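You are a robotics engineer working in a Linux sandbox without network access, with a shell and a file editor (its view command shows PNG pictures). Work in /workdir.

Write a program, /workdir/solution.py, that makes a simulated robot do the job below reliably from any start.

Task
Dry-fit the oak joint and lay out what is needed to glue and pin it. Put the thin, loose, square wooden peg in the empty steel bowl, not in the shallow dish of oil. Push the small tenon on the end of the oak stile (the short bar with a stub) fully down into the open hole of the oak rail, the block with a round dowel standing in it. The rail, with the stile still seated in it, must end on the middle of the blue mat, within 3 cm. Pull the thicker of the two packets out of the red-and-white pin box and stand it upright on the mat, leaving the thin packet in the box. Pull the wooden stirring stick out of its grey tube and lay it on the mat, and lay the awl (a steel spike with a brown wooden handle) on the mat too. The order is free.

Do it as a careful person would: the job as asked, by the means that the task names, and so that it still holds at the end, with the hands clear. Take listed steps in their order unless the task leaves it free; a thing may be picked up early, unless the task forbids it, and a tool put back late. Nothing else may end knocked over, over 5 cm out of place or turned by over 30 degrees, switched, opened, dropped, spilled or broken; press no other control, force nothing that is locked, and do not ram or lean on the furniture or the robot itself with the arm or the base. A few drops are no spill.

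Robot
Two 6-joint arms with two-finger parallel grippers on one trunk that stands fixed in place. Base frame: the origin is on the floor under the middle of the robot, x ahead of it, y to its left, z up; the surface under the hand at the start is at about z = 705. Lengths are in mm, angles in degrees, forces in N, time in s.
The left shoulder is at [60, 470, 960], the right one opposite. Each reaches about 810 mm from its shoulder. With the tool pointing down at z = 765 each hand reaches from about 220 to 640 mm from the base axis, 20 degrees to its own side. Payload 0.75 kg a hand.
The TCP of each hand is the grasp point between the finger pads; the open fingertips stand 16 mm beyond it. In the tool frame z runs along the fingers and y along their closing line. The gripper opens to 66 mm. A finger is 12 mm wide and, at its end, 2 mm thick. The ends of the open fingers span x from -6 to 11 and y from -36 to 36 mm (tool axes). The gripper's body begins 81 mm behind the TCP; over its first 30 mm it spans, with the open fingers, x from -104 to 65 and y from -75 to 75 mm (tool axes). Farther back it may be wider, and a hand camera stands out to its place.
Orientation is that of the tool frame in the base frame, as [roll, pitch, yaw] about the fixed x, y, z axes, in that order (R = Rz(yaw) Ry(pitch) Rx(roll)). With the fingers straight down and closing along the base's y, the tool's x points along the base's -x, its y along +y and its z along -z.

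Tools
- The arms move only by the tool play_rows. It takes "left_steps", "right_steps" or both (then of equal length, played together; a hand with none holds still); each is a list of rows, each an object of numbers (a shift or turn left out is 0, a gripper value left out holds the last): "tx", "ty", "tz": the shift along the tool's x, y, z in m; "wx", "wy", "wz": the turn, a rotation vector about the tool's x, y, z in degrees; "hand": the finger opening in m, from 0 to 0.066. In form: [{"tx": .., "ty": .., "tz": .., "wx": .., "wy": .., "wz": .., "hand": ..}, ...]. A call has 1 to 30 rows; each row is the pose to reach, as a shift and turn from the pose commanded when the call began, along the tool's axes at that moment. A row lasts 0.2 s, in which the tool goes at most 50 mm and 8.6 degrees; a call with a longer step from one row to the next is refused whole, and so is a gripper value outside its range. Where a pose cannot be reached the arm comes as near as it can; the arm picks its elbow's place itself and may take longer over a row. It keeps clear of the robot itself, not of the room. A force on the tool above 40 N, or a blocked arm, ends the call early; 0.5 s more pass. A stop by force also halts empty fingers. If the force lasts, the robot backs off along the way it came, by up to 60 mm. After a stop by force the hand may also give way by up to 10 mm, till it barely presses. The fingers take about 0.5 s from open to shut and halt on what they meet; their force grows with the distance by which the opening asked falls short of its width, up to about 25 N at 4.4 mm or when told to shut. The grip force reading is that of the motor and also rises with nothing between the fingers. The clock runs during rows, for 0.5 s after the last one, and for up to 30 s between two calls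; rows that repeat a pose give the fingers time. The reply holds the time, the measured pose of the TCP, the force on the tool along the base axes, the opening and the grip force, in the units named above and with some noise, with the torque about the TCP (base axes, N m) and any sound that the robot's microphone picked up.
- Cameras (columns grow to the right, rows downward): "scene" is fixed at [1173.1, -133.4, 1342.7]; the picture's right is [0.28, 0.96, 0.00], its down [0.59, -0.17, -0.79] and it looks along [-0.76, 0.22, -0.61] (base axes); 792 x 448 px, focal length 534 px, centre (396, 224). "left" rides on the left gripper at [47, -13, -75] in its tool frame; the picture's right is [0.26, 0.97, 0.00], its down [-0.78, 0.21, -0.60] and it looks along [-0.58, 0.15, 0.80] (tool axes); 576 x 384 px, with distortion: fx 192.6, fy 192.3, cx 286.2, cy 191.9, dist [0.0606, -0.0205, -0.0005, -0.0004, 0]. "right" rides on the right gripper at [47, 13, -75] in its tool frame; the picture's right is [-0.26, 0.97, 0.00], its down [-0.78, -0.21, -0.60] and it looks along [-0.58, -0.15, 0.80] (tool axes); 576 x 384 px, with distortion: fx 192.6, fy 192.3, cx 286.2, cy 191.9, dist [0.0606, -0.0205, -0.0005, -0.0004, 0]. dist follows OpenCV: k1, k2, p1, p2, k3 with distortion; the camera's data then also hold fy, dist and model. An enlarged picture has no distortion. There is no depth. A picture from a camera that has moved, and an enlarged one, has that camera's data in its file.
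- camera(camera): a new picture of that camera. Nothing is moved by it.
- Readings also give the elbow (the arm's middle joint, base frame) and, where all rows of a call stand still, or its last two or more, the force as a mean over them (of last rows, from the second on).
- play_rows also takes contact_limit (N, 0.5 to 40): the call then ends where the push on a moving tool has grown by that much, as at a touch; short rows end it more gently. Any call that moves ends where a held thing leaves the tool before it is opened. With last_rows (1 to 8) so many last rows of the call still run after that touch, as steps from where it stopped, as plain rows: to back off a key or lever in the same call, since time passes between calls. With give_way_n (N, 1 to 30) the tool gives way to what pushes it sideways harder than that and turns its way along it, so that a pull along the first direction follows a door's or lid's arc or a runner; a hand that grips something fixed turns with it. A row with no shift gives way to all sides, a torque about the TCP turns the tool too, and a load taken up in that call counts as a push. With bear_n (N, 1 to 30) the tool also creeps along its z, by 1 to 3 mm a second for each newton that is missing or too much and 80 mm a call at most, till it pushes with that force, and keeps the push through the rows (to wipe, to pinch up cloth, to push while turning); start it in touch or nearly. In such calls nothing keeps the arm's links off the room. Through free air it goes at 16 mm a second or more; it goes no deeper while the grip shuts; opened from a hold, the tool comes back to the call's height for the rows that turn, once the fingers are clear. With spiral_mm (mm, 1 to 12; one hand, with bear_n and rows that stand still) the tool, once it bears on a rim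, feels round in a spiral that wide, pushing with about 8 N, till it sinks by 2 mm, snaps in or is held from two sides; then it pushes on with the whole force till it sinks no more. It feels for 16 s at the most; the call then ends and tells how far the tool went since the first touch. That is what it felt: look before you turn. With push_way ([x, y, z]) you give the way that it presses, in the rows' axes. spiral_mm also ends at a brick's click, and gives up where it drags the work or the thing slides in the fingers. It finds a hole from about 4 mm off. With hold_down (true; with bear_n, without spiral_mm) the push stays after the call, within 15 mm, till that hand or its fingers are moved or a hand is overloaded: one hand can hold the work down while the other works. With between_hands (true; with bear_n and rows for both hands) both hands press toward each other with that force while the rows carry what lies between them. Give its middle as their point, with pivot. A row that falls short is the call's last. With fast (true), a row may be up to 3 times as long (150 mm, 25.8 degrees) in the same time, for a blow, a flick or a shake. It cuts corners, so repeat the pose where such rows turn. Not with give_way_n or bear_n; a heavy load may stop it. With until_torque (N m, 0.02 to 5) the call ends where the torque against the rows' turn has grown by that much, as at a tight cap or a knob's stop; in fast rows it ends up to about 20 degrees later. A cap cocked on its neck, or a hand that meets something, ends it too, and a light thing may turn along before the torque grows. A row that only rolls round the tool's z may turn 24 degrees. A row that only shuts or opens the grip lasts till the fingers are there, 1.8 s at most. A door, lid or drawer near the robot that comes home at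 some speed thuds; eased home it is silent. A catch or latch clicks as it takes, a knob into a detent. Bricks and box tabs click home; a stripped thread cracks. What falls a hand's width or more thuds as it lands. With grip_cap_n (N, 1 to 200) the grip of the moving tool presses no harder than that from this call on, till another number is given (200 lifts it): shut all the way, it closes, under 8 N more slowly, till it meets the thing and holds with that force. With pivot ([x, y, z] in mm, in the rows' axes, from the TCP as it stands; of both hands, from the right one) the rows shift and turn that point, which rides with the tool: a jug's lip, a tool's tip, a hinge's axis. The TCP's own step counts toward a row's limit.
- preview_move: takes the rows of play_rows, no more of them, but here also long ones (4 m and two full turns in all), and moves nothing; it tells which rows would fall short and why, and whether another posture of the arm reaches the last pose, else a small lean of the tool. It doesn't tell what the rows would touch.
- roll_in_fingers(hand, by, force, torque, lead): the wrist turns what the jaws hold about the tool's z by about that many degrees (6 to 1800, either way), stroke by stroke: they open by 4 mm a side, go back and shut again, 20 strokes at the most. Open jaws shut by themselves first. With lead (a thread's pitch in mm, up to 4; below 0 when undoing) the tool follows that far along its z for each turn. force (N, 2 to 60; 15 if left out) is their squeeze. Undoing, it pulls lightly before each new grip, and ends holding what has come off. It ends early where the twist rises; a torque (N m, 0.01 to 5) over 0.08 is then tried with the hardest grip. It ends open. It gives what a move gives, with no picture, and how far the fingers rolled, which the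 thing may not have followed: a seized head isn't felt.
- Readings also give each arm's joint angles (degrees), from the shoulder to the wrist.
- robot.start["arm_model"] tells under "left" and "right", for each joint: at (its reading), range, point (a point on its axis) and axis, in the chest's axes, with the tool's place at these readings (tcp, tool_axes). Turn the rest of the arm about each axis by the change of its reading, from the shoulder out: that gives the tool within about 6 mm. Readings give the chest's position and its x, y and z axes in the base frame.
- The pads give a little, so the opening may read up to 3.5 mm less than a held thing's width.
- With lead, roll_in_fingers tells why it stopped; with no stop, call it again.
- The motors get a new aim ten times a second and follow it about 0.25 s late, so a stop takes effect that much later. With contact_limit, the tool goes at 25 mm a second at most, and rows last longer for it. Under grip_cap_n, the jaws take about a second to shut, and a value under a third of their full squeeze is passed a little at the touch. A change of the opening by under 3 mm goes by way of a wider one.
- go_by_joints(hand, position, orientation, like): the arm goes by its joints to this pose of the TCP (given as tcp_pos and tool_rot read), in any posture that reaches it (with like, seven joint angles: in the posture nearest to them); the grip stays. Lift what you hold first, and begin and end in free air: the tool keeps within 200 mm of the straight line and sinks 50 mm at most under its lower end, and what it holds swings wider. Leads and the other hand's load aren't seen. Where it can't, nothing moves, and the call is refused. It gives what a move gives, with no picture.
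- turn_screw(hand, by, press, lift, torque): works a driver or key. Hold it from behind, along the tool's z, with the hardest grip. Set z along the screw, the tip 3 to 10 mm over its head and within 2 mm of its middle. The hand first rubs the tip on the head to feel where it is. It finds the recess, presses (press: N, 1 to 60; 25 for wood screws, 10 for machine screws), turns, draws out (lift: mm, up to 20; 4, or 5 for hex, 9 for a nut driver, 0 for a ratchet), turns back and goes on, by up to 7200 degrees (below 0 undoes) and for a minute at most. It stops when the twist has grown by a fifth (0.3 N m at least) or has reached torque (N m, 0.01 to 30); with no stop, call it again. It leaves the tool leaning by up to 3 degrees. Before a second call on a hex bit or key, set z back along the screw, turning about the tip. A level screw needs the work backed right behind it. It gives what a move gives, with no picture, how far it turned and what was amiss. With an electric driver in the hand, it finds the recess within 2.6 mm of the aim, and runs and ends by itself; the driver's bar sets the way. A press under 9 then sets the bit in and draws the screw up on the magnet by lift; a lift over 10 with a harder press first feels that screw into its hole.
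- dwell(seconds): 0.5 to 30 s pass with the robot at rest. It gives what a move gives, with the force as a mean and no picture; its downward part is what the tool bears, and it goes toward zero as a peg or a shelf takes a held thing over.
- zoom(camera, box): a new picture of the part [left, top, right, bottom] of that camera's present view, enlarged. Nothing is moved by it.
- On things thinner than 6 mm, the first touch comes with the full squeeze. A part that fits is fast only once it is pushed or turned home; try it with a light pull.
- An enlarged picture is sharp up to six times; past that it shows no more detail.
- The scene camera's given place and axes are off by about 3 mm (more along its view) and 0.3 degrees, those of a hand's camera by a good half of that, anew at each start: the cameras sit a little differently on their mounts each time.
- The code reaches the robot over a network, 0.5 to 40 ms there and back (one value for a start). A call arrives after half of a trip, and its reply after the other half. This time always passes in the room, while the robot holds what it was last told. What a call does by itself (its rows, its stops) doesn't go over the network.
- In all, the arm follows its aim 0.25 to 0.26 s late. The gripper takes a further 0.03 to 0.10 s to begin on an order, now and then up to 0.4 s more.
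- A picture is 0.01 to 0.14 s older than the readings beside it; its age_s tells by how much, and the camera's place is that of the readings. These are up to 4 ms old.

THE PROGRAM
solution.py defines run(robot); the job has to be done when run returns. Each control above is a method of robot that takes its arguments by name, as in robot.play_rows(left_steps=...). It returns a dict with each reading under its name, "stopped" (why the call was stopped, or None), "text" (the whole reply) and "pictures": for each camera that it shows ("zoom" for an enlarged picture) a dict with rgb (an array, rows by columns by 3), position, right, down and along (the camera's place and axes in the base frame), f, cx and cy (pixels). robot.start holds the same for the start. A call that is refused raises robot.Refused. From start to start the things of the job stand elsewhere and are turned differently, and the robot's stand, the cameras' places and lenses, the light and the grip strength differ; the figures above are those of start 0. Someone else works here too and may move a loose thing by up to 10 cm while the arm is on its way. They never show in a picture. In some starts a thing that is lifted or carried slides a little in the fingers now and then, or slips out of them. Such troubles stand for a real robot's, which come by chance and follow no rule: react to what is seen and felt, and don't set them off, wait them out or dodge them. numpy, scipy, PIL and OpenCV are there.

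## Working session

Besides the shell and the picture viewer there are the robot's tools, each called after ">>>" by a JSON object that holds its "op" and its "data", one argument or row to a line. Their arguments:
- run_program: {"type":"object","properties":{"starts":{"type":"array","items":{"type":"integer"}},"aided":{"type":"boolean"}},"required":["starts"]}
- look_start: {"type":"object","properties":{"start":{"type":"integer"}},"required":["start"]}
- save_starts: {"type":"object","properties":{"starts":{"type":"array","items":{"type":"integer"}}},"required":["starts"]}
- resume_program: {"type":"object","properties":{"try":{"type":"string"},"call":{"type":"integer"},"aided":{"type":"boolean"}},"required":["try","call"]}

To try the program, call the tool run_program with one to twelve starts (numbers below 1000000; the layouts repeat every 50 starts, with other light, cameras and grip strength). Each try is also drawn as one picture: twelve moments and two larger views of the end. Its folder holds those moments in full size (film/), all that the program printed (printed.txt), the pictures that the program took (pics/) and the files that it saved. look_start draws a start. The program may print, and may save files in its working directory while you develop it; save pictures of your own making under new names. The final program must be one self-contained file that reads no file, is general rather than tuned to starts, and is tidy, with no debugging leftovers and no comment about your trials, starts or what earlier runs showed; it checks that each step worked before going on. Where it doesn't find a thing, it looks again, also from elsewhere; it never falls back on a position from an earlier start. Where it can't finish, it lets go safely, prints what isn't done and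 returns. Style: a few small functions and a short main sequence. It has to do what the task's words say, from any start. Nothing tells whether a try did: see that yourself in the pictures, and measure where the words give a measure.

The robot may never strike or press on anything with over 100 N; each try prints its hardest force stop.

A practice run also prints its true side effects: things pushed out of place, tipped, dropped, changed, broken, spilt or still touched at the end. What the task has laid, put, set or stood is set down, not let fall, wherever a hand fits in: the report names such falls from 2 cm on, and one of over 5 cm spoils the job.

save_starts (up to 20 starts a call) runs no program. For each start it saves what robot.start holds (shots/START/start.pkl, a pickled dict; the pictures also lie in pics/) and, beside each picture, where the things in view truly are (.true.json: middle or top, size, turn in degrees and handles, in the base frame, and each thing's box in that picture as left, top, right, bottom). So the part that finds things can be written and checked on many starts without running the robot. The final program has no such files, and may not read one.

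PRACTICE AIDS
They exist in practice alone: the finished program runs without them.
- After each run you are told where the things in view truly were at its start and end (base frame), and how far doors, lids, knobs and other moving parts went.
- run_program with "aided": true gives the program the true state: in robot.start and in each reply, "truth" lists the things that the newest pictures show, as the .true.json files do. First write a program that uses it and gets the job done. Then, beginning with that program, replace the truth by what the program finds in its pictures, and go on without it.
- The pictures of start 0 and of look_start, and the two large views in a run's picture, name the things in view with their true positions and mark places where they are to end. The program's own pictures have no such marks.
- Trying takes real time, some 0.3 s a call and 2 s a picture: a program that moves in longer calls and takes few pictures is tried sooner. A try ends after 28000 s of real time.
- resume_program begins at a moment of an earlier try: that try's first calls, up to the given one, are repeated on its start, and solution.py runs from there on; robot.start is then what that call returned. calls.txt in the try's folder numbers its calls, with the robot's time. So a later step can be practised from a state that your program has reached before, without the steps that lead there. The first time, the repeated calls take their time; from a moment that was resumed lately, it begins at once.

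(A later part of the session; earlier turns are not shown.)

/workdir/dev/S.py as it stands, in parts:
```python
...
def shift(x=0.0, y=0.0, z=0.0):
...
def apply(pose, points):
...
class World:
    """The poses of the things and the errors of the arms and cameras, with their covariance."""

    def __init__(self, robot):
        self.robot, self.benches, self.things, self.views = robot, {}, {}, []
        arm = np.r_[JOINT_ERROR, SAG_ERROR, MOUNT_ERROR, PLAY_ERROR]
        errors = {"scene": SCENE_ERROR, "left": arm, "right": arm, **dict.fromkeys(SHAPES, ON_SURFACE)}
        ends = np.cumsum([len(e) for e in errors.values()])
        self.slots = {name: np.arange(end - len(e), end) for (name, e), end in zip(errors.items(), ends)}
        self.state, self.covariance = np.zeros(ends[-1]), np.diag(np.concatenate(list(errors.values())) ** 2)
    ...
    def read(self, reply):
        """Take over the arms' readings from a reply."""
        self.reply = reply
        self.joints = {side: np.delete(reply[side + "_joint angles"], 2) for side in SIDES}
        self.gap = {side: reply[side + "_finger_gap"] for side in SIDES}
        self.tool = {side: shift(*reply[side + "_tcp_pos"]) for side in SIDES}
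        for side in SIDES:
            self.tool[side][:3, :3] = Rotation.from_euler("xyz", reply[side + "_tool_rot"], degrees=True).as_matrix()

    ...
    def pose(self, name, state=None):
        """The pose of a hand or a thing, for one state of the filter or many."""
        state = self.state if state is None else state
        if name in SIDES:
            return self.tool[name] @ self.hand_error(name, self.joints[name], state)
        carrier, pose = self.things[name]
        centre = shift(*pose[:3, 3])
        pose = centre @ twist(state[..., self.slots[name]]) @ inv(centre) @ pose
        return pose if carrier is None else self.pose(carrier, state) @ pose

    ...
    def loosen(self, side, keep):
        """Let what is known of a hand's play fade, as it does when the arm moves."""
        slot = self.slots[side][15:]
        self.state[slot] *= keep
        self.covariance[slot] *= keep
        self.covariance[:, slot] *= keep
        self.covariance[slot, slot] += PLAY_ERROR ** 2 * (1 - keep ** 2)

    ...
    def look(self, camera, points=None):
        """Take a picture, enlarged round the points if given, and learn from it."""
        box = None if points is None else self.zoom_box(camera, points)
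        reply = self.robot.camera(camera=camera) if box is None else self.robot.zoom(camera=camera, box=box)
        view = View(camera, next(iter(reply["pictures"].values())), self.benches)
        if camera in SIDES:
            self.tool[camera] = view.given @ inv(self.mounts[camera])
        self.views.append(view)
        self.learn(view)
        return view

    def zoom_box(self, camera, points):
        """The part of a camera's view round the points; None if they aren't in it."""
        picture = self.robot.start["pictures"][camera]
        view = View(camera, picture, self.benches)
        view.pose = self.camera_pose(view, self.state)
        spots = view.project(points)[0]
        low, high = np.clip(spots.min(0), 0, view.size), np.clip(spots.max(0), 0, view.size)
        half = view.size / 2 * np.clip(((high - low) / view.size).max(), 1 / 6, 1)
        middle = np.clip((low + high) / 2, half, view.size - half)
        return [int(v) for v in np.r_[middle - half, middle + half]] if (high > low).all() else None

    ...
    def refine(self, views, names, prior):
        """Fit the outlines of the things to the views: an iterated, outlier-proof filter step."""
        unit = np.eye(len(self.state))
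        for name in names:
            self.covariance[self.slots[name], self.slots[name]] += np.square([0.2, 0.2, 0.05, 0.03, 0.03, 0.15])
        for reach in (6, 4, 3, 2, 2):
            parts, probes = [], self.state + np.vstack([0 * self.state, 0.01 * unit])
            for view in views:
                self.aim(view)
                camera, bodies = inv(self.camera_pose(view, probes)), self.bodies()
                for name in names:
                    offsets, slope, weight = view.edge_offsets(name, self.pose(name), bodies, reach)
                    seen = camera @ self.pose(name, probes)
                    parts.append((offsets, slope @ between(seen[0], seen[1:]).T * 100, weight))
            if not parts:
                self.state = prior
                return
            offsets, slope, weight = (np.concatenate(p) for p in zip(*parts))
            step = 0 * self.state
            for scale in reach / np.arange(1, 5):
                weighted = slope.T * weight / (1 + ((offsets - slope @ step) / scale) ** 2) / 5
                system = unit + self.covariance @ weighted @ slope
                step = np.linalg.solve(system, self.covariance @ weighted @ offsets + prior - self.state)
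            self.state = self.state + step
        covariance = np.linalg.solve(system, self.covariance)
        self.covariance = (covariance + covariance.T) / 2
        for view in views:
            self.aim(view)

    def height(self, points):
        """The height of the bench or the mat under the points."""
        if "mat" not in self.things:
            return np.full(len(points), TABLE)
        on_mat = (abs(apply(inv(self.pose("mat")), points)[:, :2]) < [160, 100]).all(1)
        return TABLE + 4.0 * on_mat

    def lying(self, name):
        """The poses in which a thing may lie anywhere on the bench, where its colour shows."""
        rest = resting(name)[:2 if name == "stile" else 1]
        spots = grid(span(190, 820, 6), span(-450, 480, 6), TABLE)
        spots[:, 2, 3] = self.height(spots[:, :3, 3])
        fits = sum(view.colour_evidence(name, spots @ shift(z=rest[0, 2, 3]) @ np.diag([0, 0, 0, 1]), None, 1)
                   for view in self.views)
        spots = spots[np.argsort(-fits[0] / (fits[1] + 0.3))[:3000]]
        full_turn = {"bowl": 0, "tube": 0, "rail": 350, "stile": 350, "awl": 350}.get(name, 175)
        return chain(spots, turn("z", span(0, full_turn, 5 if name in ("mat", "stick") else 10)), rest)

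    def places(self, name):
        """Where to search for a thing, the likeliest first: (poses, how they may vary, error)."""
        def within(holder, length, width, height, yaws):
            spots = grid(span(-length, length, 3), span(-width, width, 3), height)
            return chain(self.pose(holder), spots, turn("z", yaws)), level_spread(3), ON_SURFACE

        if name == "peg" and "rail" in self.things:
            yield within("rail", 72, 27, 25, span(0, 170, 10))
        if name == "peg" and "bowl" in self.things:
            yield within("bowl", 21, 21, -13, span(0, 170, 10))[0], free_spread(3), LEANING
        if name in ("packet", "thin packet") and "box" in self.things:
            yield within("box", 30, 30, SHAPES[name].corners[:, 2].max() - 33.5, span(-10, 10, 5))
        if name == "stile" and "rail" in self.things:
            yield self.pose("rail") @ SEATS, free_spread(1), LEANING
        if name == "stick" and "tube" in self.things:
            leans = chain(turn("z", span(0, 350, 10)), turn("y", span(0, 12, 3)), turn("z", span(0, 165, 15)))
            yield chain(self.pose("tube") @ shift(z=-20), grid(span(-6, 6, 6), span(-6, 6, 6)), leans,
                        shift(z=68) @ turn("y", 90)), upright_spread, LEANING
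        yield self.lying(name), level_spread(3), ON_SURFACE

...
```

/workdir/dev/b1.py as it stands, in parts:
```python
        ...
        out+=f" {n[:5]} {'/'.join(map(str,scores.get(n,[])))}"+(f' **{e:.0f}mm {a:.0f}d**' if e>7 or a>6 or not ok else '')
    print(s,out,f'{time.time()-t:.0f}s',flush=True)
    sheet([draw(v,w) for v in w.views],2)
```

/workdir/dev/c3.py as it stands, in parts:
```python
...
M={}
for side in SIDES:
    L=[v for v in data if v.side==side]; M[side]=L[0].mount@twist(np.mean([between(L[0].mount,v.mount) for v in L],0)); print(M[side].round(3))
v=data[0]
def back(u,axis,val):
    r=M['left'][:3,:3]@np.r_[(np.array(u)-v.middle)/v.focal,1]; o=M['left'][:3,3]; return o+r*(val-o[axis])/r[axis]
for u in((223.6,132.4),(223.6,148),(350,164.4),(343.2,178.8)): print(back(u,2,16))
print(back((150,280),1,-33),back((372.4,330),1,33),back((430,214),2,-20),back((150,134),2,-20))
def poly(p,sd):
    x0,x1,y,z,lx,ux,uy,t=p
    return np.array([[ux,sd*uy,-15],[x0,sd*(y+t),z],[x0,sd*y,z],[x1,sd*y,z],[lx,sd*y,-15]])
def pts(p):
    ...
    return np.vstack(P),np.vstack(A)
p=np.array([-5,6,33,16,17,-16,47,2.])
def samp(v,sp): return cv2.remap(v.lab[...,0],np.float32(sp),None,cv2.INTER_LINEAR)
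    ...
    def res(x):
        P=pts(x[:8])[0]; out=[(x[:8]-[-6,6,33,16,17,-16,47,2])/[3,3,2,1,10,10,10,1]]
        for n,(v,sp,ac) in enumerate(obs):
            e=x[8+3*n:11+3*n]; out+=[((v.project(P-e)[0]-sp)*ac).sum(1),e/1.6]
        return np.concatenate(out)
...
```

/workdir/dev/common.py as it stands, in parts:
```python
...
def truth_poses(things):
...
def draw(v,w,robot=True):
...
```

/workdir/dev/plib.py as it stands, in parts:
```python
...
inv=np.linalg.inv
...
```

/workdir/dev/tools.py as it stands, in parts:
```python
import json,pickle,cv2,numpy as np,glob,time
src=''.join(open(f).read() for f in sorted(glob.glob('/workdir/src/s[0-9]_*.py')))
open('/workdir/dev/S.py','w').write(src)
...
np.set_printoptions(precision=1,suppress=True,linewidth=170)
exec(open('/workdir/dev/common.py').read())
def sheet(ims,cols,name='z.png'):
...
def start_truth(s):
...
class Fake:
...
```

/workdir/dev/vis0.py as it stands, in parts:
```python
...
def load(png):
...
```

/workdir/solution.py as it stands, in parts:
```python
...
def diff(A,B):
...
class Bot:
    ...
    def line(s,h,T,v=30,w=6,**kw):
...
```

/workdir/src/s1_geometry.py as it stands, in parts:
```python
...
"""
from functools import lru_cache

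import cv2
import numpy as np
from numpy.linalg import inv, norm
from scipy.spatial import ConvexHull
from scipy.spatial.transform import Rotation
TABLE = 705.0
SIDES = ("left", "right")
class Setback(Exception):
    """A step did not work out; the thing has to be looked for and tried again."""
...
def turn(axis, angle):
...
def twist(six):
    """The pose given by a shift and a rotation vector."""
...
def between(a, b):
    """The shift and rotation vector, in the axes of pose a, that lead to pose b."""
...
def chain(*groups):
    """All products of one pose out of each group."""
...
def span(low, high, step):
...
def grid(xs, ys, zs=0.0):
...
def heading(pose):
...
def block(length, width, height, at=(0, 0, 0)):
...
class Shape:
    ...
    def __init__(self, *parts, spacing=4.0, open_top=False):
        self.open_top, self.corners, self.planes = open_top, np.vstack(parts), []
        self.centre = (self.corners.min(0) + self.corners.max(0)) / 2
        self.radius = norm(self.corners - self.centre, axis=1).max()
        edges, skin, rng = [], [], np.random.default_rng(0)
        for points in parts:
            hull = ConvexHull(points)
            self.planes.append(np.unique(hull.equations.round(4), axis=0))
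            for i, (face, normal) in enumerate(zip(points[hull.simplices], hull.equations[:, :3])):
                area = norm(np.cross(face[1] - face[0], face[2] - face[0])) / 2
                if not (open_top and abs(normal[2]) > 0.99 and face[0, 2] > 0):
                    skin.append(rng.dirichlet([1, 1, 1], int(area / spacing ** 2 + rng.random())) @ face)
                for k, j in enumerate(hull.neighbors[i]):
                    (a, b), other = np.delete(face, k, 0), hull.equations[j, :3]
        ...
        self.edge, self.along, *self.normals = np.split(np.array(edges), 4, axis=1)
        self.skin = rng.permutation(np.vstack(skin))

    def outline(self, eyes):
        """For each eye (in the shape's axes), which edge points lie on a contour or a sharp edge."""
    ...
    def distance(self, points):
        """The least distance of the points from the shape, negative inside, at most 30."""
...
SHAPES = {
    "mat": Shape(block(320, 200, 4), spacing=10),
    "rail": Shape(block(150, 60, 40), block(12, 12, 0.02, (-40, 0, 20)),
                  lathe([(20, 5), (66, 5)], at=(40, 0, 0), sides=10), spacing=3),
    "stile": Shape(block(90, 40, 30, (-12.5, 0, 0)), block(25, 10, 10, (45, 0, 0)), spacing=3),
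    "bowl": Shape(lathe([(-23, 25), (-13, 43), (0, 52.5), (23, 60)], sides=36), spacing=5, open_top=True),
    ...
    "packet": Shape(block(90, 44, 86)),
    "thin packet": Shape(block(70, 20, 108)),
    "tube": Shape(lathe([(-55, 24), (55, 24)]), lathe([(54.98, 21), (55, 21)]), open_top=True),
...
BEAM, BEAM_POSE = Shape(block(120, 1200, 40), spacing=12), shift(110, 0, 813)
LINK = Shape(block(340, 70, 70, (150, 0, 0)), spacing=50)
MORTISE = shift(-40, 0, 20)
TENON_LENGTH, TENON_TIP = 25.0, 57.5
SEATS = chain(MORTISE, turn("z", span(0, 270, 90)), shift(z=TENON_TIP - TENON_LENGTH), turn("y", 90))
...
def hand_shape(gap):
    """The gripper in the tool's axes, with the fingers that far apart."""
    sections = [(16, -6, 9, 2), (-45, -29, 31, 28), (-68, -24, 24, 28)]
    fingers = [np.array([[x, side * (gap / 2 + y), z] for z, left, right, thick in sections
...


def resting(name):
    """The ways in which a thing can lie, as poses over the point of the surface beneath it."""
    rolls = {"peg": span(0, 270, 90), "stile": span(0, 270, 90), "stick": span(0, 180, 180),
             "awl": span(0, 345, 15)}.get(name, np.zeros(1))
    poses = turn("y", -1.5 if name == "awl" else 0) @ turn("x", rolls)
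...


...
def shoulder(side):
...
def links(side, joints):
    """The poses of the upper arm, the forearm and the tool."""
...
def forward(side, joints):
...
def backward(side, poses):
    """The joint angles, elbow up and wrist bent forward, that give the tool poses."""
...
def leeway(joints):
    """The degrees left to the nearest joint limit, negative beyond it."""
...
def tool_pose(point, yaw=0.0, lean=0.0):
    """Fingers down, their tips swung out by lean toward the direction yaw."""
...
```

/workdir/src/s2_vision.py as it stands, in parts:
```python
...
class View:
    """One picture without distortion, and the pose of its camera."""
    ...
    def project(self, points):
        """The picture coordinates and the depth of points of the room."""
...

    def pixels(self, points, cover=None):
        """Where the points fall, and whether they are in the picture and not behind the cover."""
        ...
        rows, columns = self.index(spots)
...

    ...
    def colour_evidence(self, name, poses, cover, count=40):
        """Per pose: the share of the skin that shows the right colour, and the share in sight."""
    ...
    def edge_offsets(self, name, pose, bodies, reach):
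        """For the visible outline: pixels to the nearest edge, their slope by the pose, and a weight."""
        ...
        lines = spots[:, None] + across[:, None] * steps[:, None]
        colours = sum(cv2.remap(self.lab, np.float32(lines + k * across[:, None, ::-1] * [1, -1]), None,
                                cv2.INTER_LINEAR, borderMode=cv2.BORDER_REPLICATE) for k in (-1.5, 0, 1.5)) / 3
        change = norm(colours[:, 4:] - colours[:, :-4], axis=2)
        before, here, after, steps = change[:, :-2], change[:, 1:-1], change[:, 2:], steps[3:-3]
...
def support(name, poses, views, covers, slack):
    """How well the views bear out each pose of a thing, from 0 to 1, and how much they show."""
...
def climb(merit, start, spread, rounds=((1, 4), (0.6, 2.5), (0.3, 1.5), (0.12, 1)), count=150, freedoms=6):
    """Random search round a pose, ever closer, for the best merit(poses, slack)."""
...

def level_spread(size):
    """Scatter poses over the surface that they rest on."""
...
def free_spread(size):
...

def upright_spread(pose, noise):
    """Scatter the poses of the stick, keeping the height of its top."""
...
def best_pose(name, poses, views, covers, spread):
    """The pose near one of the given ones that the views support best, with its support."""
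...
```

View /workdir/pics/z.png

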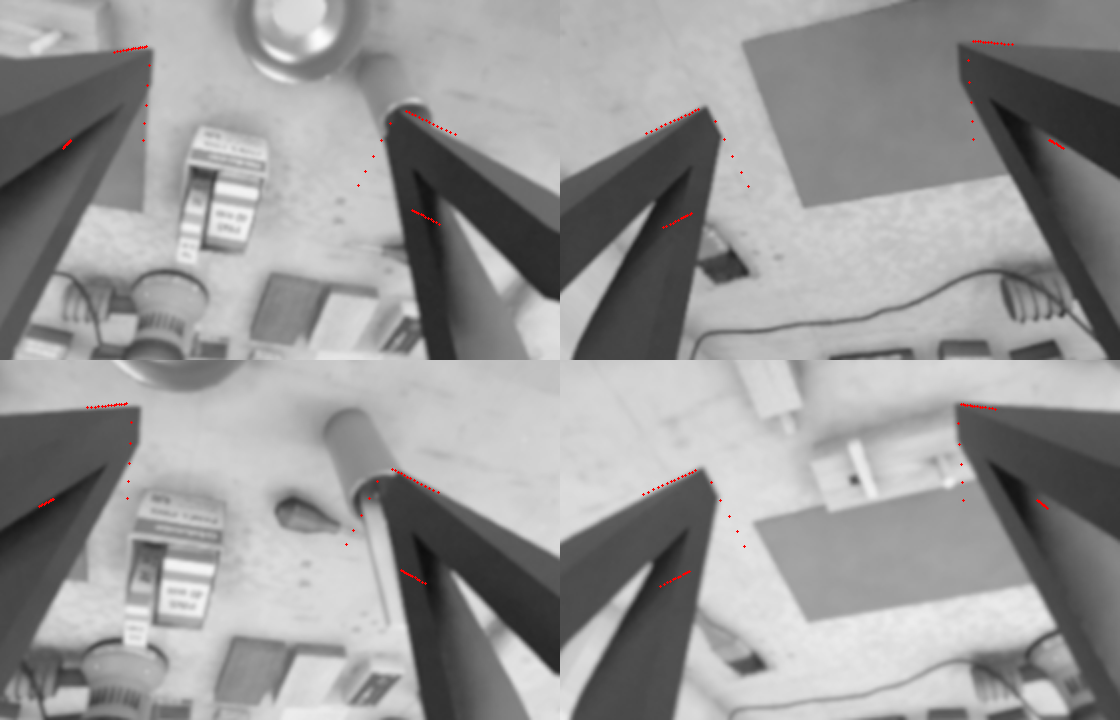

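```bash
cd /workdir/dev; python3 - <<'E'
s=open('c3.py').read()
s=s.replace("x0,x1,y,z,lx,ux,uy,t=p","x0,x1,y,z,lx,ux,uy,ly=p")
s=s.replace("[x0,sd*(y+t),z],[x0,sd*y,z],[x1,sd*y,z],[lx,sd*y,-15]","[x0,sd*(y+.5),z],[x0,sd*y,z],[x1,sd*y,z],[lx,sd*ly,-15]")
s=s.replace("p=np.array([-5,6,33,16,17,-16,47,2.])","p=np.array([8,-.5,33,16,-3,19,46,35.])").replace("[-6,6,33,16,17,-16,47,2])/[3,3,2,1,10,10,10,1]","[8,-.5,33,16,-3,19,46,35.])/[3,3,2,1,10,10,10,10]")
s=s.replace("print(M[side].round(3))","").replace("for u in((223.6","if 0:\n  for u in((223.6").replace("print(back((150","#")
open('c3.py','w').write(s)
E
time python3 c3.py
```

```text
[11.28  1.12 33.12 14.16 -7.14 17.45 47.88 35.6 ] 0.2573830567001228 [ 2.83 -0.02 -3.  ] [ 3.02  0.22 -3.34] [1.39 1.08 1.71] merit [0.42 0.48 0.54] climb-vs-ls [0.26 0.16 0.77]
[10.97  0.86 32.72 13.97 -9.06 15.44 51.69 35.42] 0.20060966547090617 [ 1.84  0.11 -1.82] [ 2.07  0.07 -2.43] [1.41 1.07 1.79] merit [0.58 0.71 0.84] climb-vs-ls [0.23 0.13 0.72]
[  8.5   -1.52  32.53  16.15 -12.36  13.43  51.62  35.46] 0.2073845698841173 [-0.84  0.18  0.86] [-0.61  0.    0.22] [1.4  1.07 1.78] merit [0.65 0.73 0.85] climb-vs-ls [0.13 0.08 0.44]
[  9.16  -0.87  32.56  15.76 -11.57  14.07  51.11  35.43] 0.2057496172893239 [-0.15  0.17  0.38] [ 0.09  0.01 -0.27] [1.42 1.08 1.79] merit [0.65 0.73 0.85] climb-vs-ls [0.11 0.04 0.43]
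corr with given [[-0.03  0.18 -0.08]
 [-0.04  0.01  0.12]
 [-0.08 -0.1   0.01]]
real	0m16.367s
user	0m22.083s
sys	0m0.898s
```

View /workdir/pics/z.png

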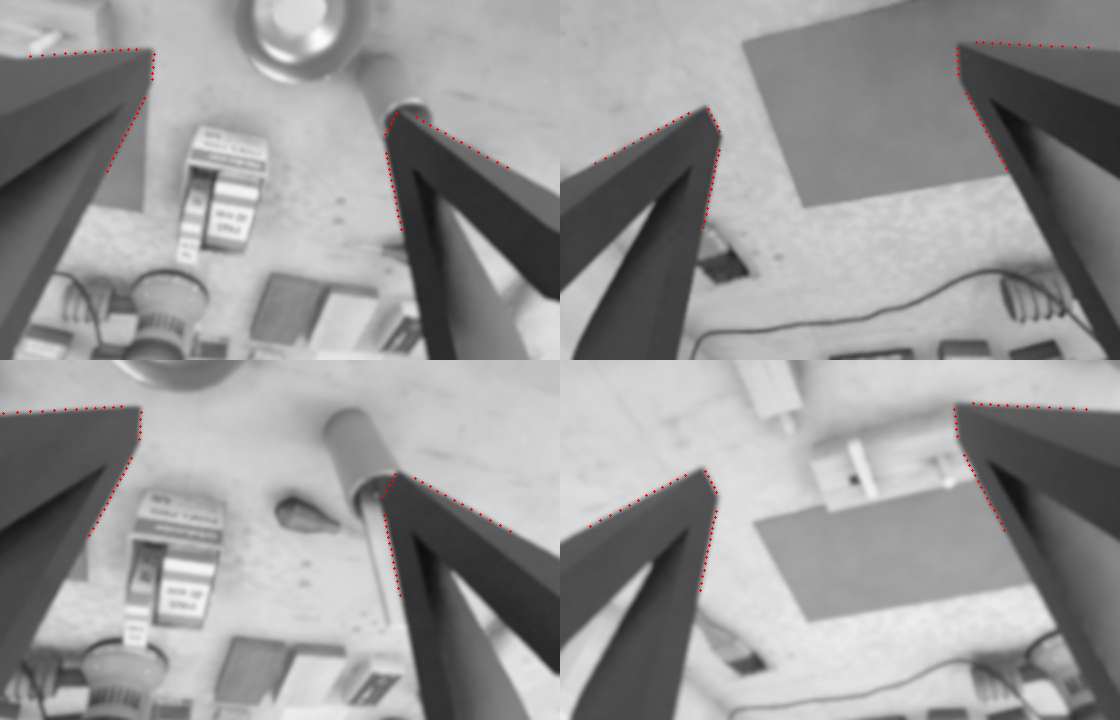

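```bash
cd /workdir; df -h . | tail -1; python3 - <<'E'
import pickle,numpy as np,sys
sys.path.insert(0,'dev')
from S import *
np.set_printoptions(precision=2,suppress=True,linewidth=150)
L=pickle.load(open('runs/004_start0/log.pkl','rb'))
for e in L:
    if e['cam']=='scene': continue
    s=e['cam']; T=shift(*e['read'][s+'_tcp_pos']); T[:3,:3]=Rotation.from_euler('xyz',e['read'][s+'_tool_rot'],degrees=True).as_matrix()
    print(s,apply(inv(T),np.array([e['pic']['position']]))[0],e['pic'].get('age_s'),end=' | ')
print()
print([ (s,)+tuple(int(x) for x in pickle.load(open(f'shots/{s}/start.pkl','rb'))['pictures']['scene']['position']) for s in range(40)])
E
grep -v "^ \|^\[" runs/005_start1/printed.txt | cut -c1-420 | tail -22 | head -14
```

```text
/dev/vda        252G  1.6G   80G   2% /
right [ 47.95  11.91 -74.46] 0.026 | right [ 46.97  11.37 -74.36] 0.045 | right [ 48.2   12.78 -74.32] 0.045 | right [ 48.91  12.55 -75.06] 0.031 | right [ 48.8   12.45 -75.94] 0.037 | right [ 48.04  11.84 -74.33] 0.022 | right [ 47.24  11.92 -73.96] 0.034 | right [ 48.19  11.9  -74.18] 0.023 | right [ 47.92  13.16 -74.47] 0.036 | right [ 48.13  11.91 -74.29] 0.039 | left [ 46.68 -12.5  -75.02] 0.044 | left [ 47.23 -11.85 -74.94] 0.028 | left [ 46.74 -12.77 -74.98] 0.038 | left [ 47.04 -12.33 -74.94] 0.045 | left [ 47.6  -12.19 -74.9 ] 0.032 | left [ 47.3  -11.63 -74.95] 0.016 | left [ 46.79 -12.64 -74.75] 0.025 | 
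[(0, 1173, -133, 1342), (1, 410, 788, 1338), (2, 843, -379, 1637), (3, 338, -504, 1654), (4, 1158, -386, 1817), (5, 797, -389, 1624), (6, 634, 913, 1698), (7, 1001, -810, 2212), (8, 861, -226, 1627), (9, 1495, 24, 1534), (10, 1177, 145, 1918), (11, 684, 644, 1385), (12, 626, -436, 1635), (13, 1233, -152, 1772), (14, 935, 0, 1579), (15, 967, -198, 1487), (16, 1179, -303, 1854), (17, 825, -366, 1517), (18, 977, -242, 1561), (19, 612, 711, 1315), (20, 944, -140, 1603), (21, 928, -433, 1526), (22, 999, -174, 1561), (23, 817, -401, 1601), (24, 506, 861, 1377), (25, 834, -463, 1532), (26, 1199, -191, 1822), (27, 1470, 134, 1561), (28, 847, -318, 1623), (29, 928, -349, 1550), (30, 930, -356, 1544), (31, 1111, 135, 1444), (32, 1823, -72, 1740), (33, 1222, -303, 1861), (34, 929, -59, 1621), (35, 1123, -274, 1430), (36, 482, -630, 1550), (37, 664, -553, 1601), (38, 1158, 58, 1366), (39, 954, -93, 1562)]
left_tcp_pos: [399.9, 398.7, 988.3]
left_tool_rot: [179.4, -1.7, 179.9]
left_contact_force: [2.9, -0.6, 0.8]
left_wrist_torque: [0.13, 0.03, 0.01]
left_finger_gap: 66.0
left_gripper_force: 0.1
left_joint angles: [12.0, 0.5, 0.0, 103.3, -0.2, 78.0, 11.8]
left_elbow: [122.8, 456.3, 1257.7]
right_tcp_pos: [414.9, -332.7, 736.6]
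right_tool_rot: [-179.3, -1.1, 179.8]
right_contact_force: [-1.5, -1.3, -3.8]
right_wrist_torque: [0.19, -0.37, -0.02]
right_finger_gap: 20.4
right_gripper_force: 0.0
```

```bash
cd /workdir/src; python3 - <<'E'
s=open('s2_vision.py').read()
s=s.replace('''def level_spread(size):''','''def mount_error(view, mount):
    """How far a hand camera sits from its given place, told by the outline of the open fingers."""
    corners = apply(inv(mount), np.vstack([FINGER_EDGE, FINGER_EDGE * [1, -1, 1]])).reshape(2, -1, 3)
    sides = np.diff(corners, axis=1)
    points = (corners[:, :-1] + np.linspace(0.15, 0.85, 10)[:, None, None, None] * sides).reshape(-1, 3)
    view.pose = np.eye(4)
    across = view.across(points, np.tile(sides.reshape(-1, 3), (10, 1)) / 20)[1]

    def merit(offsets, slack):
        spots = view.project(points - offsets[:, None])[0]
        one, two = (view.sample(spots + side * slack * across)[..., 0] for side in (-1, 1))
        return np.tanh(abs(one - two) / 30).mean(1)

    return climb(merit, np.zeros(3), lambda offset, noise: offset + 2 * noise, count=500, freedoms=3)[1]


def level_spread(size):''')
s=s.replace('''    def pixels(self, points, cover=None):''','''    def sample(self, spots):
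        return cv2.remap(self.lab, np.float32(spots), None, cv2.INTER_LINEAR, borderMode=cv2.BORDER_REPLICATE)

    def pixels(self, points, cover=None):''')
s=s.replace('''        colours = sum(cv2.remap(self.lab, np.float32(lines + k * across[:, None, ::-1] * [1, -1]), None,
                                cv2.INTER_LINEAR, borderMode=cv2.BORDER_REPLICATE) for k in (-1.5, 0, 1.5)) / 3
''','''        colours = sum(self.sample(lines + k * across[:, None, ::-1] * [1, -1]) for k in (-1.5, 0, 1.5)) / 3
''')
open('s2_vision.py','w').write(s)
s=open('s1_geometry.py').read()
s=s.replace('''MORTISE = shift''','''FINGER_EDGE = np.array([[14.1, 51.1, -15], [9.1, 32.8, 15.8], [-0.9, 32.6, 15.8], [-11.6, 35.4, -15]])
MORTISE = shift''')
s=s.replace("sections = [(16, -6, 9, 2), (-45, -29, 31, 28), (-68, -24, 24, 28)]","sections = [(16, -2, 9, 2), (-45, -26, 28, 28), (-68, -24, 24, 28)]")
s=s.replace('''"awl": span(0, 345, 15)}''','''"awl": np.array([0, -15, 15, -30, 30, -45, 45])}''')
s=s.replace("from functools import lru_cache\n","from functools import lru_cache\nfrom itertools import product\n").replace("from scipy.spatial import ConvexHull","from scipy.spatial import ConvexHull, cKDTree")
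s=s.replace('''        self.skin = rng.permutation(np.vstack(skin))
''','''        self.skin = rng.permutation(np.vstack(skin))
        self.points = np.vstack([self.corners, self.edge, self.skin])
''')
open('s1_geometry.py','w').write(s)
E
cat > s3_world.py <<'E'
# ---------------------------------------------------------------- what is known

# Standard deviations of the errors that the filter estimates.
SCENE_ERROR = [2.5, 2.5, 4, 0.25, 0.25, 0.25]
JOINT_ERROR = [0.9, 0.8, 1.2, 2.5, 2.0, 2.8]
SAG_ERROR = [0.4, 0.4, 0.4]
MOUNT_ERROR = [0.2, 0.2, 0.5, 0.12, 0.12, 0.12]
PLAY_ERROR = np.array([0.9, 0.9, 0.9, 0.25, 0.25, 0.25])
ON_SURFACE = [3, 3, 0.3, 0.2, 0.2, 3]
LEANING = [3, 3, 1.5, 3, 3, 5]
IN_FINGERS = [3, 0.5, 3, 1, 4, 1]
FOUND, STILL_THERE, WELL_SHOWN = 0.5, 0.36, 0.3
MOST_ZOOM = {"scene": 6, "left": 2, "right": 2}


class World:
    """The poses of the things and the errors of the arms and cameras, with their covariance."""

    def __init__(self, robot):
        self.robot, self.benches, self.things, self.mounts = robot, {}, {}, {}
        arm = np.r_[JOINT_ERROR, SAG_ERROR, MOUNT_ERROR, PLAY_ERROR]
        errors = {"scene": SCENE_ERROR, "left": arm, "right": arm, **dict.fromkeys(SHAPES, ON_SURFACE)}
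        ends = np.cumsum([len(e) for e in errors.values()])
        self.slots = {name: np.arange(end - len(e), end) for (name, e), end in zip(errors.items(), ends)}
        self.state, self.covariance = np.zeros(ends[-1]), np.diag(np.concatenate(list(errors.values())) ** 2)
        self.read(robot.start)
        self.first = {camera: View(camera, picture, self.benches) for camera, picture in robot.start["pictures"].items()}
        for side in SIDES:
            self.mounts[side] = inv(self.tool[side]) @ self.first[side].given
            self.state[self.slots[side][9:12]] = mount_error(self.first[side], self.mounts[side])

    def read(self, reply):
        """Take over the arms' readings from a reply."""
        self.gap = {side: reply[side + "_finger_gap"] for side in SIDES}
        self.tool = {side: shift(*reply[side + "_tcp_pos"]) for side in SIDES}
        for side in SIDES:
            self.tool[side][:3, :3] = Rotation.from_euler("xyz", reply[side + "_tool_rot"], degrees=True).as_matrix()
        self.joints = {side: backward(side, self.tool[side]) for side in SIDES}

    def joint_error(self, side, joints, state):
        """By how much the joints stand beyond their readings: an offset each, and the sag."""
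        error = state[..., self.slots[side]]
        dips = np.radians(np.cumsum(joints[..., [1, 2, 4]], -1) - [80, 90, 90])
        return error[..., :6] + (error[..., 6:9] * np.cos(dips)) @ np.eye(6)[[1, 2, 4]]

    def hand_at(self, side, joints, state=None):
        """The true pose of a hand whose joints read so."""
        state = self.state if state is None else state
        return forward(side, joints + self.joint_error(side, joints, state)) @ twist(state[..., self.slots[side][15:]])

    def readings_for(self, side, poses):
        """What the joints have to read for the hand to be truly at the poses."""
        joints = backward(side, poses @ inv(twist(self.state[self.slots[side][15:]])))
        return joints - self.joint_error(side, joints, self.state)

    def pose(self, name, state=None):
        """The pose of a hand or a thing, for one state of the filter or many."""
        state = self.state if state is None else state
        if name in SIDES:
            return self.hand_at(name, self.joints[name], state)
        holder, pose = self.things[name]
        centre = shift(*pose[:3, 3])
        pose = centre @ twist(state[..., self.slots[name]]) @ inv(centre) @ pose
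        return pose if holder is None else self.pose(holder, state) @ pose

    def camera_pose(self, view, state):
        error = state[..., self.slots[view.camera]]
        if view.camera == "scene":
            return view.given @ twist(error)
        return self.pose(view.camera, state) @ self.mounts[view.camera] @ twist(error[..., 9:15])

    def holder(self, name):
        return self.things[name][0]

    def held(self, side):
        return next((name for name in self.things if self.holder(name) == side), None)

    def put(self, name, pose, error=ON_SURFACE, holder=None):
        """Believe a thing to be at the pose, riding in a hand if one is given."""
        slot = self.slots[name]
        self.things[name] = holder, pose if holder is None else inv(self.pose(holder)) @ pose
        self.state[slot] = self.covariance[slot] = self.covariance[:, slot] = 0
        self.covariance[slot, slot] = np.square(error)

    def loosen(self, side, keep):
        """Let what is known of a hand's play fade, as it does when the arm moves."""
        slot = self.slots[side][15:]
        self.state[slot] *= keep
        self.covariance[slot] *= keep
        self.covariance[:, slot] *= keep
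        self.covariance[slot, slot] += PLAY_ERROR ** 2 * (1 - keep ** 2)

    def bodies(self, *without):
        return [(SHAPES[name], self.pose(name)) for name in self.things if name not in without]

    def arm_bodies(self, side):
        upper, fore, _ = links(side, self.joints[side])
        return [(LINK, upper), (LINK, fore), (hand_shape(round(self.gap[side])), self.pose(side))]

    def surroundings(self, *names):
        """The corners of a box round the things, with some room to spare."""
        points = np.vstack([apply(self.pose(name), SHAPES[name].corners) for name in names])
        return block(*np.ptp(points, axis=0) + 30, (points.min(0) + points.max(0)) / 2)

    def height(self, points):
        """The height of the bench or the mat under the points."""
        if "mat" not in self.things:
            return np.full(points.shape[:-1], TABLE)
        return TABLE + 4.0 * (abs(apply(inv(self.pose("mat")), points)[..., :2]) < [160, 100]).all(-1)

    # -------- learning from pictures

    def look(self, camera, points=None):
        """Take a picture, enlarged round the points if given, and learn from it."""
        box = None if points is None else self.zoom_box(camera, points)
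        reply = self.robot.camera(camera=camera) if box is None else self.robot.zoom(camera=camera, box=box)
        view = View(camera, next(iter(reply["pictures"].values())), self.benches)
        self.learn(view)
        return view

    def zoom_box(self, camera, points):
        """The part of a camera's view round the points; None if they aren't in it."""
        view = self.first[camera]
        view.pose = self.camera_pose(view, self.state)
        spots = view.project(points)[0]
        low, high = np.clip(spots.min(0), 0, view.size), np.clip(spots.max(0), 0, view.size)
        half = view.size / 2 * np.clip(((high - low) / view.size).max(), 1 / MOST_ZOOM[camera], 1)
        middle = np.clip((low + high) / 2, half, view.size - half)
        return [int(v) for v in np.r_[middle - half, middle + half]] if (high > low).all() else None

    def aim(self, view):
        view.pose = self.camera_pose(view, self.state)
        view.bodies = self.arm_bodies("left") + self.arm_bodies("right") + [(BEAM, BEAM_POSE)]

    def learn(self, view):
        """Correct the filter by the things that a new picture shows in their places."""
        prior = self.state.copy()
        self.aim(view)
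        self.align(view)
        view.support = {name: self.check(name, [view]) for name in self.things}
        self.refine([view], [name for name in self.things if view.support[name][0] > STILL_THERE], prior)

    def check(self, name, views, slack=2.5):
        """How well the views bear out a thing's pose, and how much of it they show."""
        covers = [view.cover(self.bodies(name)) for view in views]
        score, shown = support(name, self.pose(name)[None], views, covers, slack)
        return score[0] * (shown[0] + 0.1) / max(shown[0], 0.1), shown[0]

    def align(self, view):
        """Bring a hand camera's pose near enough for the outlines to be fitted."""
        slot, names = self.slots[view.camera], [name for name in self.things if self.holder(name) is None]
        root = np.linalg.cholesky(self.covariance[np.ix_(slot, slot)])

        def spread(state, noise):
            states = np.tile(state, (len(noise), 1))
            states[:, slot] += noise @ root.T
            return states

        def merit(states, slack):
            moves = view.pose @ inv(self.camera_pose(view, states))
            total = np.zeros(len(states))
            for name in names:
                score, shown = support(name, moves @ self.pose(name), [view], [cover], slack)
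                total += score * shown * SHAPES[name].radius
            return total

        scatter = spread(self.state, np.random.default_rng(0).normal(size=(50, len(slot))))
        doubt = norm(between(view.pose, self.camera_pose(view, scatter))[:, 3:], axis=1).mean()
        if names and view.camera in SIDES and doubt > 0.7:
            cover, rounds = view.cover([]), ((1.2, 12), (0.6, 7), (0.35, 4), (0.2, 3), (0.1, 2))
            self.state = climb(merit, self.state, spread, rounds, 400, len(slot))[1]
            self.aim(view)

    def refine(self, views, names, prior):
        """Fit the outlines of the things to the views: an iterated, outlier-proof filter step."""
        if not names or not views:
            self.state = prior
            return
        unit = np.eye(len(self.state))
        for name in names:
            self.covariance[self.slots[name], self.slots[name]] += np.square([0.2, 0.2, 0.05, 0.03, 0.03, 0.15])
        for reach in (9, 6, 4, 3, 2, 2):
            parts, probes = [], self.state + np.vstack([0 * self.state, 0.01 * unit])
            for view in views:
                self.aim(view)
                camera, bodies = inv(self.camera_pose(view, probes)), self.bodies()
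                for name in names:
                    offsets, slope, weight = view.edge_offsets(name, self.pose(name), bodies, reach)
                    seen = camera @ self.pose(name, probes)
                    parts.append((offsets, slope @ between(seen[0], seen[1:]).T * 100, weight))
            offsets, slope, weight = (np.concatenate(p) for p in zip(*parts))
            step = 0 * self.state
            for scale in reach / np.arange(1, 5):
                weighted = slope.T * weight / (1 + ((offsets - slope @ step) / scale) ** 2) / 5
                system = unit + self.covariance @ weighted @ slope
                step = np.linalg.solve(system, self.covariance @ weighted @ offsets + prior - self.state)
            self.state = self.state + step
        covariance = np.linalg.solve(system, self.covariance)
        self.covariance = (covariance + covariance.T) / 2
        for view in views:
            self.aim(view)

    # -------- finding things

    def lying(self, name, views):
        """The poses in which a thing may lie anywhere on the bench, where its colour shows."""
        rest = resting(name)[:2 if name == "stile" else 1]
        spots = grid(span(190, 820, 6), span(-450, 480, 6), TABLE)
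        spots[:, 2, 3] = self.height(spots[:, :3, 3])
        fits = sum(view.colour_evidence(name, spots @ shift(z=rest[0, 2, 3]) @ np.diag([0, 0, 0, 1]), None, 1)
                   for view in views)
        spots = spots[np.argsort(-fits[0] / (fits[1] + 0.3))[:3000]]
        full_turn = {"bowl": 0, "tube": 0, "rail": 350, "stile": 350, "awl": 350}.get(name, 175)
        return chain(spots, turn("z", span(0, full_turn, 5 if name in ("mat", "stick") else 10)), rest)

    def places(self, name, views):
        """Where to search for a thing, the likeliest first: (poses, how they may vary, error)."""
        def within(holder, length, width, height, yaws):
            spots = grid(span(-length, length, 3), span(-width, width, 3), height)
            return chain(self.pose(holder), spots, turn("z", yaws)), level_spread(3), ON_SURFACE

        if name == "peg" and "rail" in self.things:
            yield within("rail", 72, 27, 25, span(0, 170, 10))
        if name == "peg" and "bowl" in self.things:
            yield within("bowl", 21, 21, -13, span(0, 170, 10))[0], free_spread(3), LEANING
        if name in ("packet", "thin packet") and "box" in self.things:
            yield within("box", 30, 30, SHAPES[name].corners[:, 2].max() - 33.5, span(-10, 10, 5))
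        if name == "stile" and "rail" in self.things:
            yield self.pose("rail") @ SEATS, free_spread(1), LEANING
        if name == "stick" and "tube" in self.things:
            leans = chain(turn("z", span(0, 350, 10)), turn("y", span(0, 12, 3)), turn("z", span(0, 165, 15)))
            yield chain(self.pose("tube") @ shift(z=-20), grid(span(-6, 6, 6), span(-6, 6, 6)), leans,
                        shift(z=68) @ turn("y", 90)), upright_spread, LEANING
        yield self.lying(name, views), level_spread(3), ON_SURFACE

    def find(self, name, views):
        """Search the views for a thing that isn't known; tell whether it is known now."""
        covers = [view.cover(self.bodies()) for view in views]
        for poses, spread, error in self.places(name, views):
            score, pose = best_pose(name, poses, views, covers, spread)
            if score > FOUND:
                self.put(name, pose, error)
                self.refine([view for view in views if view.camera == "scene" or view is views[-1]], [name], self.state)
                return True
        return False

    def track(self, name, views):
        """Follow a thing that has slid a little, on its surface or in the fingers; tell whether it shows."""
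        covers = [view.cover(self.bodies(name)) for view in views]
        pose, holder = self.pose(name), self.holder(name)

        def merit(poses, slack):
            return support(name, poses, views, covers, slack)[0]

        spread = level_spread(5) if holder is None else grip_spread(self.pose(holder))
        score, moved = climb(merit, pose, spread, ((2, 5), (1, 4), (0.5, 2.5), (0.25, 1.5), (0.1, 1)), 300)
        if score > max(merit(pose[None], 1)[0] + 0.08, STILL_THERE):
            self.put(name, moved, LEANING if holder is None else IN_FINGERS, holder)
            self.refine(views, [name], self.state)
        score, shown = self.check(name, views)
        return score > STILL_THERE or shown < WELL_SHOWN


E
python3 - <<'E'
s=open('/workdir/src/s2_vision.py').read()
s=s.replace('''def upright_spread(pose, noise):''','''def grip_spread(hand):
    """Scatter the poses of a held thing between the pads."""
    return lambda pose, noise: hand @ twist(noise * [3, 0.2, 3, 0.3, 4, 0.3]) @ inv(hand) @ pose


def upright_spread(pose, noise):''')
open('/workdir/src/s2_vision.py','w').write(s)
E
cat > s4_motion.py <<'E'
# ---------------------------------------------------------------- moving an arm

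# The joints stick: to turn one down or up, its aim has to lead it by at least this much.
LEADS = np.array([[-0.15, -1.7, -0.55, -0.25, -0.3, -0.25], [0.15, 0.0, 0.2, 0.25, 0.3, 0.25]])
ROW_KEYS = ("tx", "ty", "tz", "wx", "wy", "wz")
WIDE_OPEN = 66
CRUISING_HEIGHT = TABLE + 150


class Arm:
    """Moves one arm along joint paths, making up for the friction in its joints."""

    def __init__(self, world, side):
        self.world, self.side, self.aim = world, side, None
        self.home = tool_pose((300, 470 if side == "left" else -470, 1040))

    @property
    def joints(self):
        return self.world.joints[self.side]

    @property
    def pose(self):
        return self.world.pose(self.side)

    def take_reply(self, reply):
        before = self.world.tool[self.side]
        self.world.read(reply)
        self.world.loosen(self.side, np.exp(-norm(between(before, self.world.tool[self.side]) * [1, 1, 1, 4, 4, 4]) / 150))

    def reset_aim(self):
        """Command the present pose outright, so that the next rows start from a known aim."""
        tool = self.world.tool[self.side]
        angles = Rotation.from_matrix(tool[:3, :3]).as_euler("xyz", degrees=True)
        self.aim = self.joints
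        self.take_reply(self.world.robot.go_by_joints(
            hand=self.side, position=tool[:3, 3].tolist(), orientation=angles.tolist()))

    def play(self, aims, gap=None, **options):
        """Command the joint angles, a row for each."""
        for first in range(0, len(aims), 20):
            batch = np.array(aims[first:first + 20])
            steps = between(forward(self.side, self.aim), forward(self.side, batch)) / [1000, 1000, 1000, 1, 1, 1]
            rows = [dict(zip(ROW_KEYS, step), **({} if gap is None else {"hand": gap / 1000})) for step in steps.tolist()]
            reply = self.world.robot.play_rows(**{self.side + "_steps": rows}, **options)
            self.take_reply(reply)
            self.aim = batch[-1]
            if reply["stopped"]:
                self.aim = self.joints
                raise Setback(f"the {self.side} arm was stopped: {reply['stopped']}")

    def subdivide(self, path, pace):
        """Fill in a joint path, so that the tool goes at most pace mm and 6 degrees in a step."""
        dense = []
        for a, b in zip(path, path[1:]):
            poses = forward(self.side, np.linspace(a, b, 9))
            steps = between(poses[:-1], poses[1:]) * 8
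            count = max(norm(steps[:, :3], axis=1).max() / pace, norm(steps[:, 3:], axis=1).max() / 6, abs(b - a).max() / 8)
            dense += list(np.linspace(a, b, int(count) + 2)[1:])
        return dense

    def follow(self, path, pace, gap=None):
        """Move the joints through the path, with each aim leading its joint by the friction."""
        here, lead, aims = self.joints, self.aim - self.joints, [self.aim]
        low, high = np.minimum(LEADS[0], lead), np.maximum(LEADS[1], lead)
        for joints in self.subdivide([here, *path], pace):
            here, lead = joints, np.clip(lead + 8 * (joints - here), low, high)
            low, high = np.minimum(LEADS[0], lead), np.maximum(LEADS[1], lead)
            aims.append(joints + lead)
        self.play(self.subdivide(aims, 45), gap)

    def slide(self, pose, pace=10, gap=None):
        """Move the hand in a straight line."""
        step = between(self.pose, pose)
        shares = np.linspace(0, 1, int(norm(step) / pace) + 2)[1:, None]
        self.follow(self.world.readings_for(self.side, self.pose @ twist(shares * step)), 2 * pace, gap)

    def settle(self, pose, tolerance=0.8):
        """Correct the aim until the readings put the hand at the pose; give the distance left."""
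        for _ in range(7):
            miss = norm(between(self.pose, pose) * [1, 1, 1, 1.2, 1.2, 1.2])
            if miss < tolerance:
                break
            self.follow([self.world.readings_for(self.side, pose)], 10)
        return norm(between(self.pose, pose)[:3])

    def fingers(self, gap):
        self.play([self.aim] * 3, gap)
        return self.world.gap[self.side]

    def travel(self, pose, gap=None):
        """Take the hand to the pose, over the top of what stands on the bench."""
        goal, room = self.world.readings_for(self.side, pose), Room(self.world, self.side)
        if leeway(goal) < -1:
            raise Setback(f"the {self.side} arm doesn't reach its goal")
        best = max(self.routes(goal, room), key=lambda route: room.along(self.subdivide(route, 25)))
        if room.along(self.subdivide(best, 25)) < -3:
            raise Setback(f"the {self.side} arm has no free way")
        self.follow(best[1:], 30, gap)

    def routes(self, goal, room):
        """Joint paths from here to the goal, the more direct ones first."""
        start, end = forward(self.side, self.joints), forward(self.side, goal)
        if norm(between(start, end) * [1, 1, 1, 2, 2, 2]) < 100:
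            yield [self.joints, goal]
        for height, inward in product(CRUISING_HEIGHT + span(0, 140, 70), (0, 0.5, -0.5)):
            tops = []
            for pose in (start, end):
                rise, toward = max(height - room.lowest(pose), 0), (shoulder(self.side) - pose[:3, 3])[:2]
                tops.append(backward(self.side, shift(*toward / norm(toward) * inward * rise, rise) @ pose))
            if leeway(np.array(tops)).min() > min(0, leeway(self.joints), leeway(goal)) - 1:
                yield [self.joints, *tops, goal]
        yield [self.joints, goal]

    def park(self):
        if norm(between(self.pose, self.home)) > 60:
            self.travel(self.home)


class Room:
    """What one hand, and the thing in it, has to keep clear of."""

    def __init__(self, world, side):
        self.world, self.side, self.held = world, side, world.held(side)
        self.load = [(hand_shape(round(world.gap[side])), np.eye(4))]
        if self.held:
            self.load.append((SHAPES[self.held], inv(world.pose(side)) @ world.pose(self.held)))
        others = world.bodies("mat", self.held) + world.arm_bodies(SIDES[side == "left"]) + [(BEAM, BEAM_POSE)]
        self.points = np.vstack([apply(pose, shape.points[::2]) for shape, pose in others])

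    def lowest(self, hand):
        return min(apply(hand @ pose, shape.corners)[:, 2].min() for shape, pose in self.load)

    def clearance(self, joints):
        hand = self.world.hand_at(self.side, joints)
        bodies = [(shape, hand @ pose) for shape, pose in self.load] + [(LINK, links(self.side, joints)[1])]
        return min(self.lowest(hand) - TABLE, *(shape.distance(apply(inv(pose), self.points)) for shape, pose in bodies))

    def along(self, path):
        """The least clearance on a path, up to an ample 25 mm; less is needed near its ends."""
        ends = np.minimum(np.arange(len(path)) + 1, np.arange(len(path))[::-1])
        rooms = np.array([self.clearance(joints) for joints in path])
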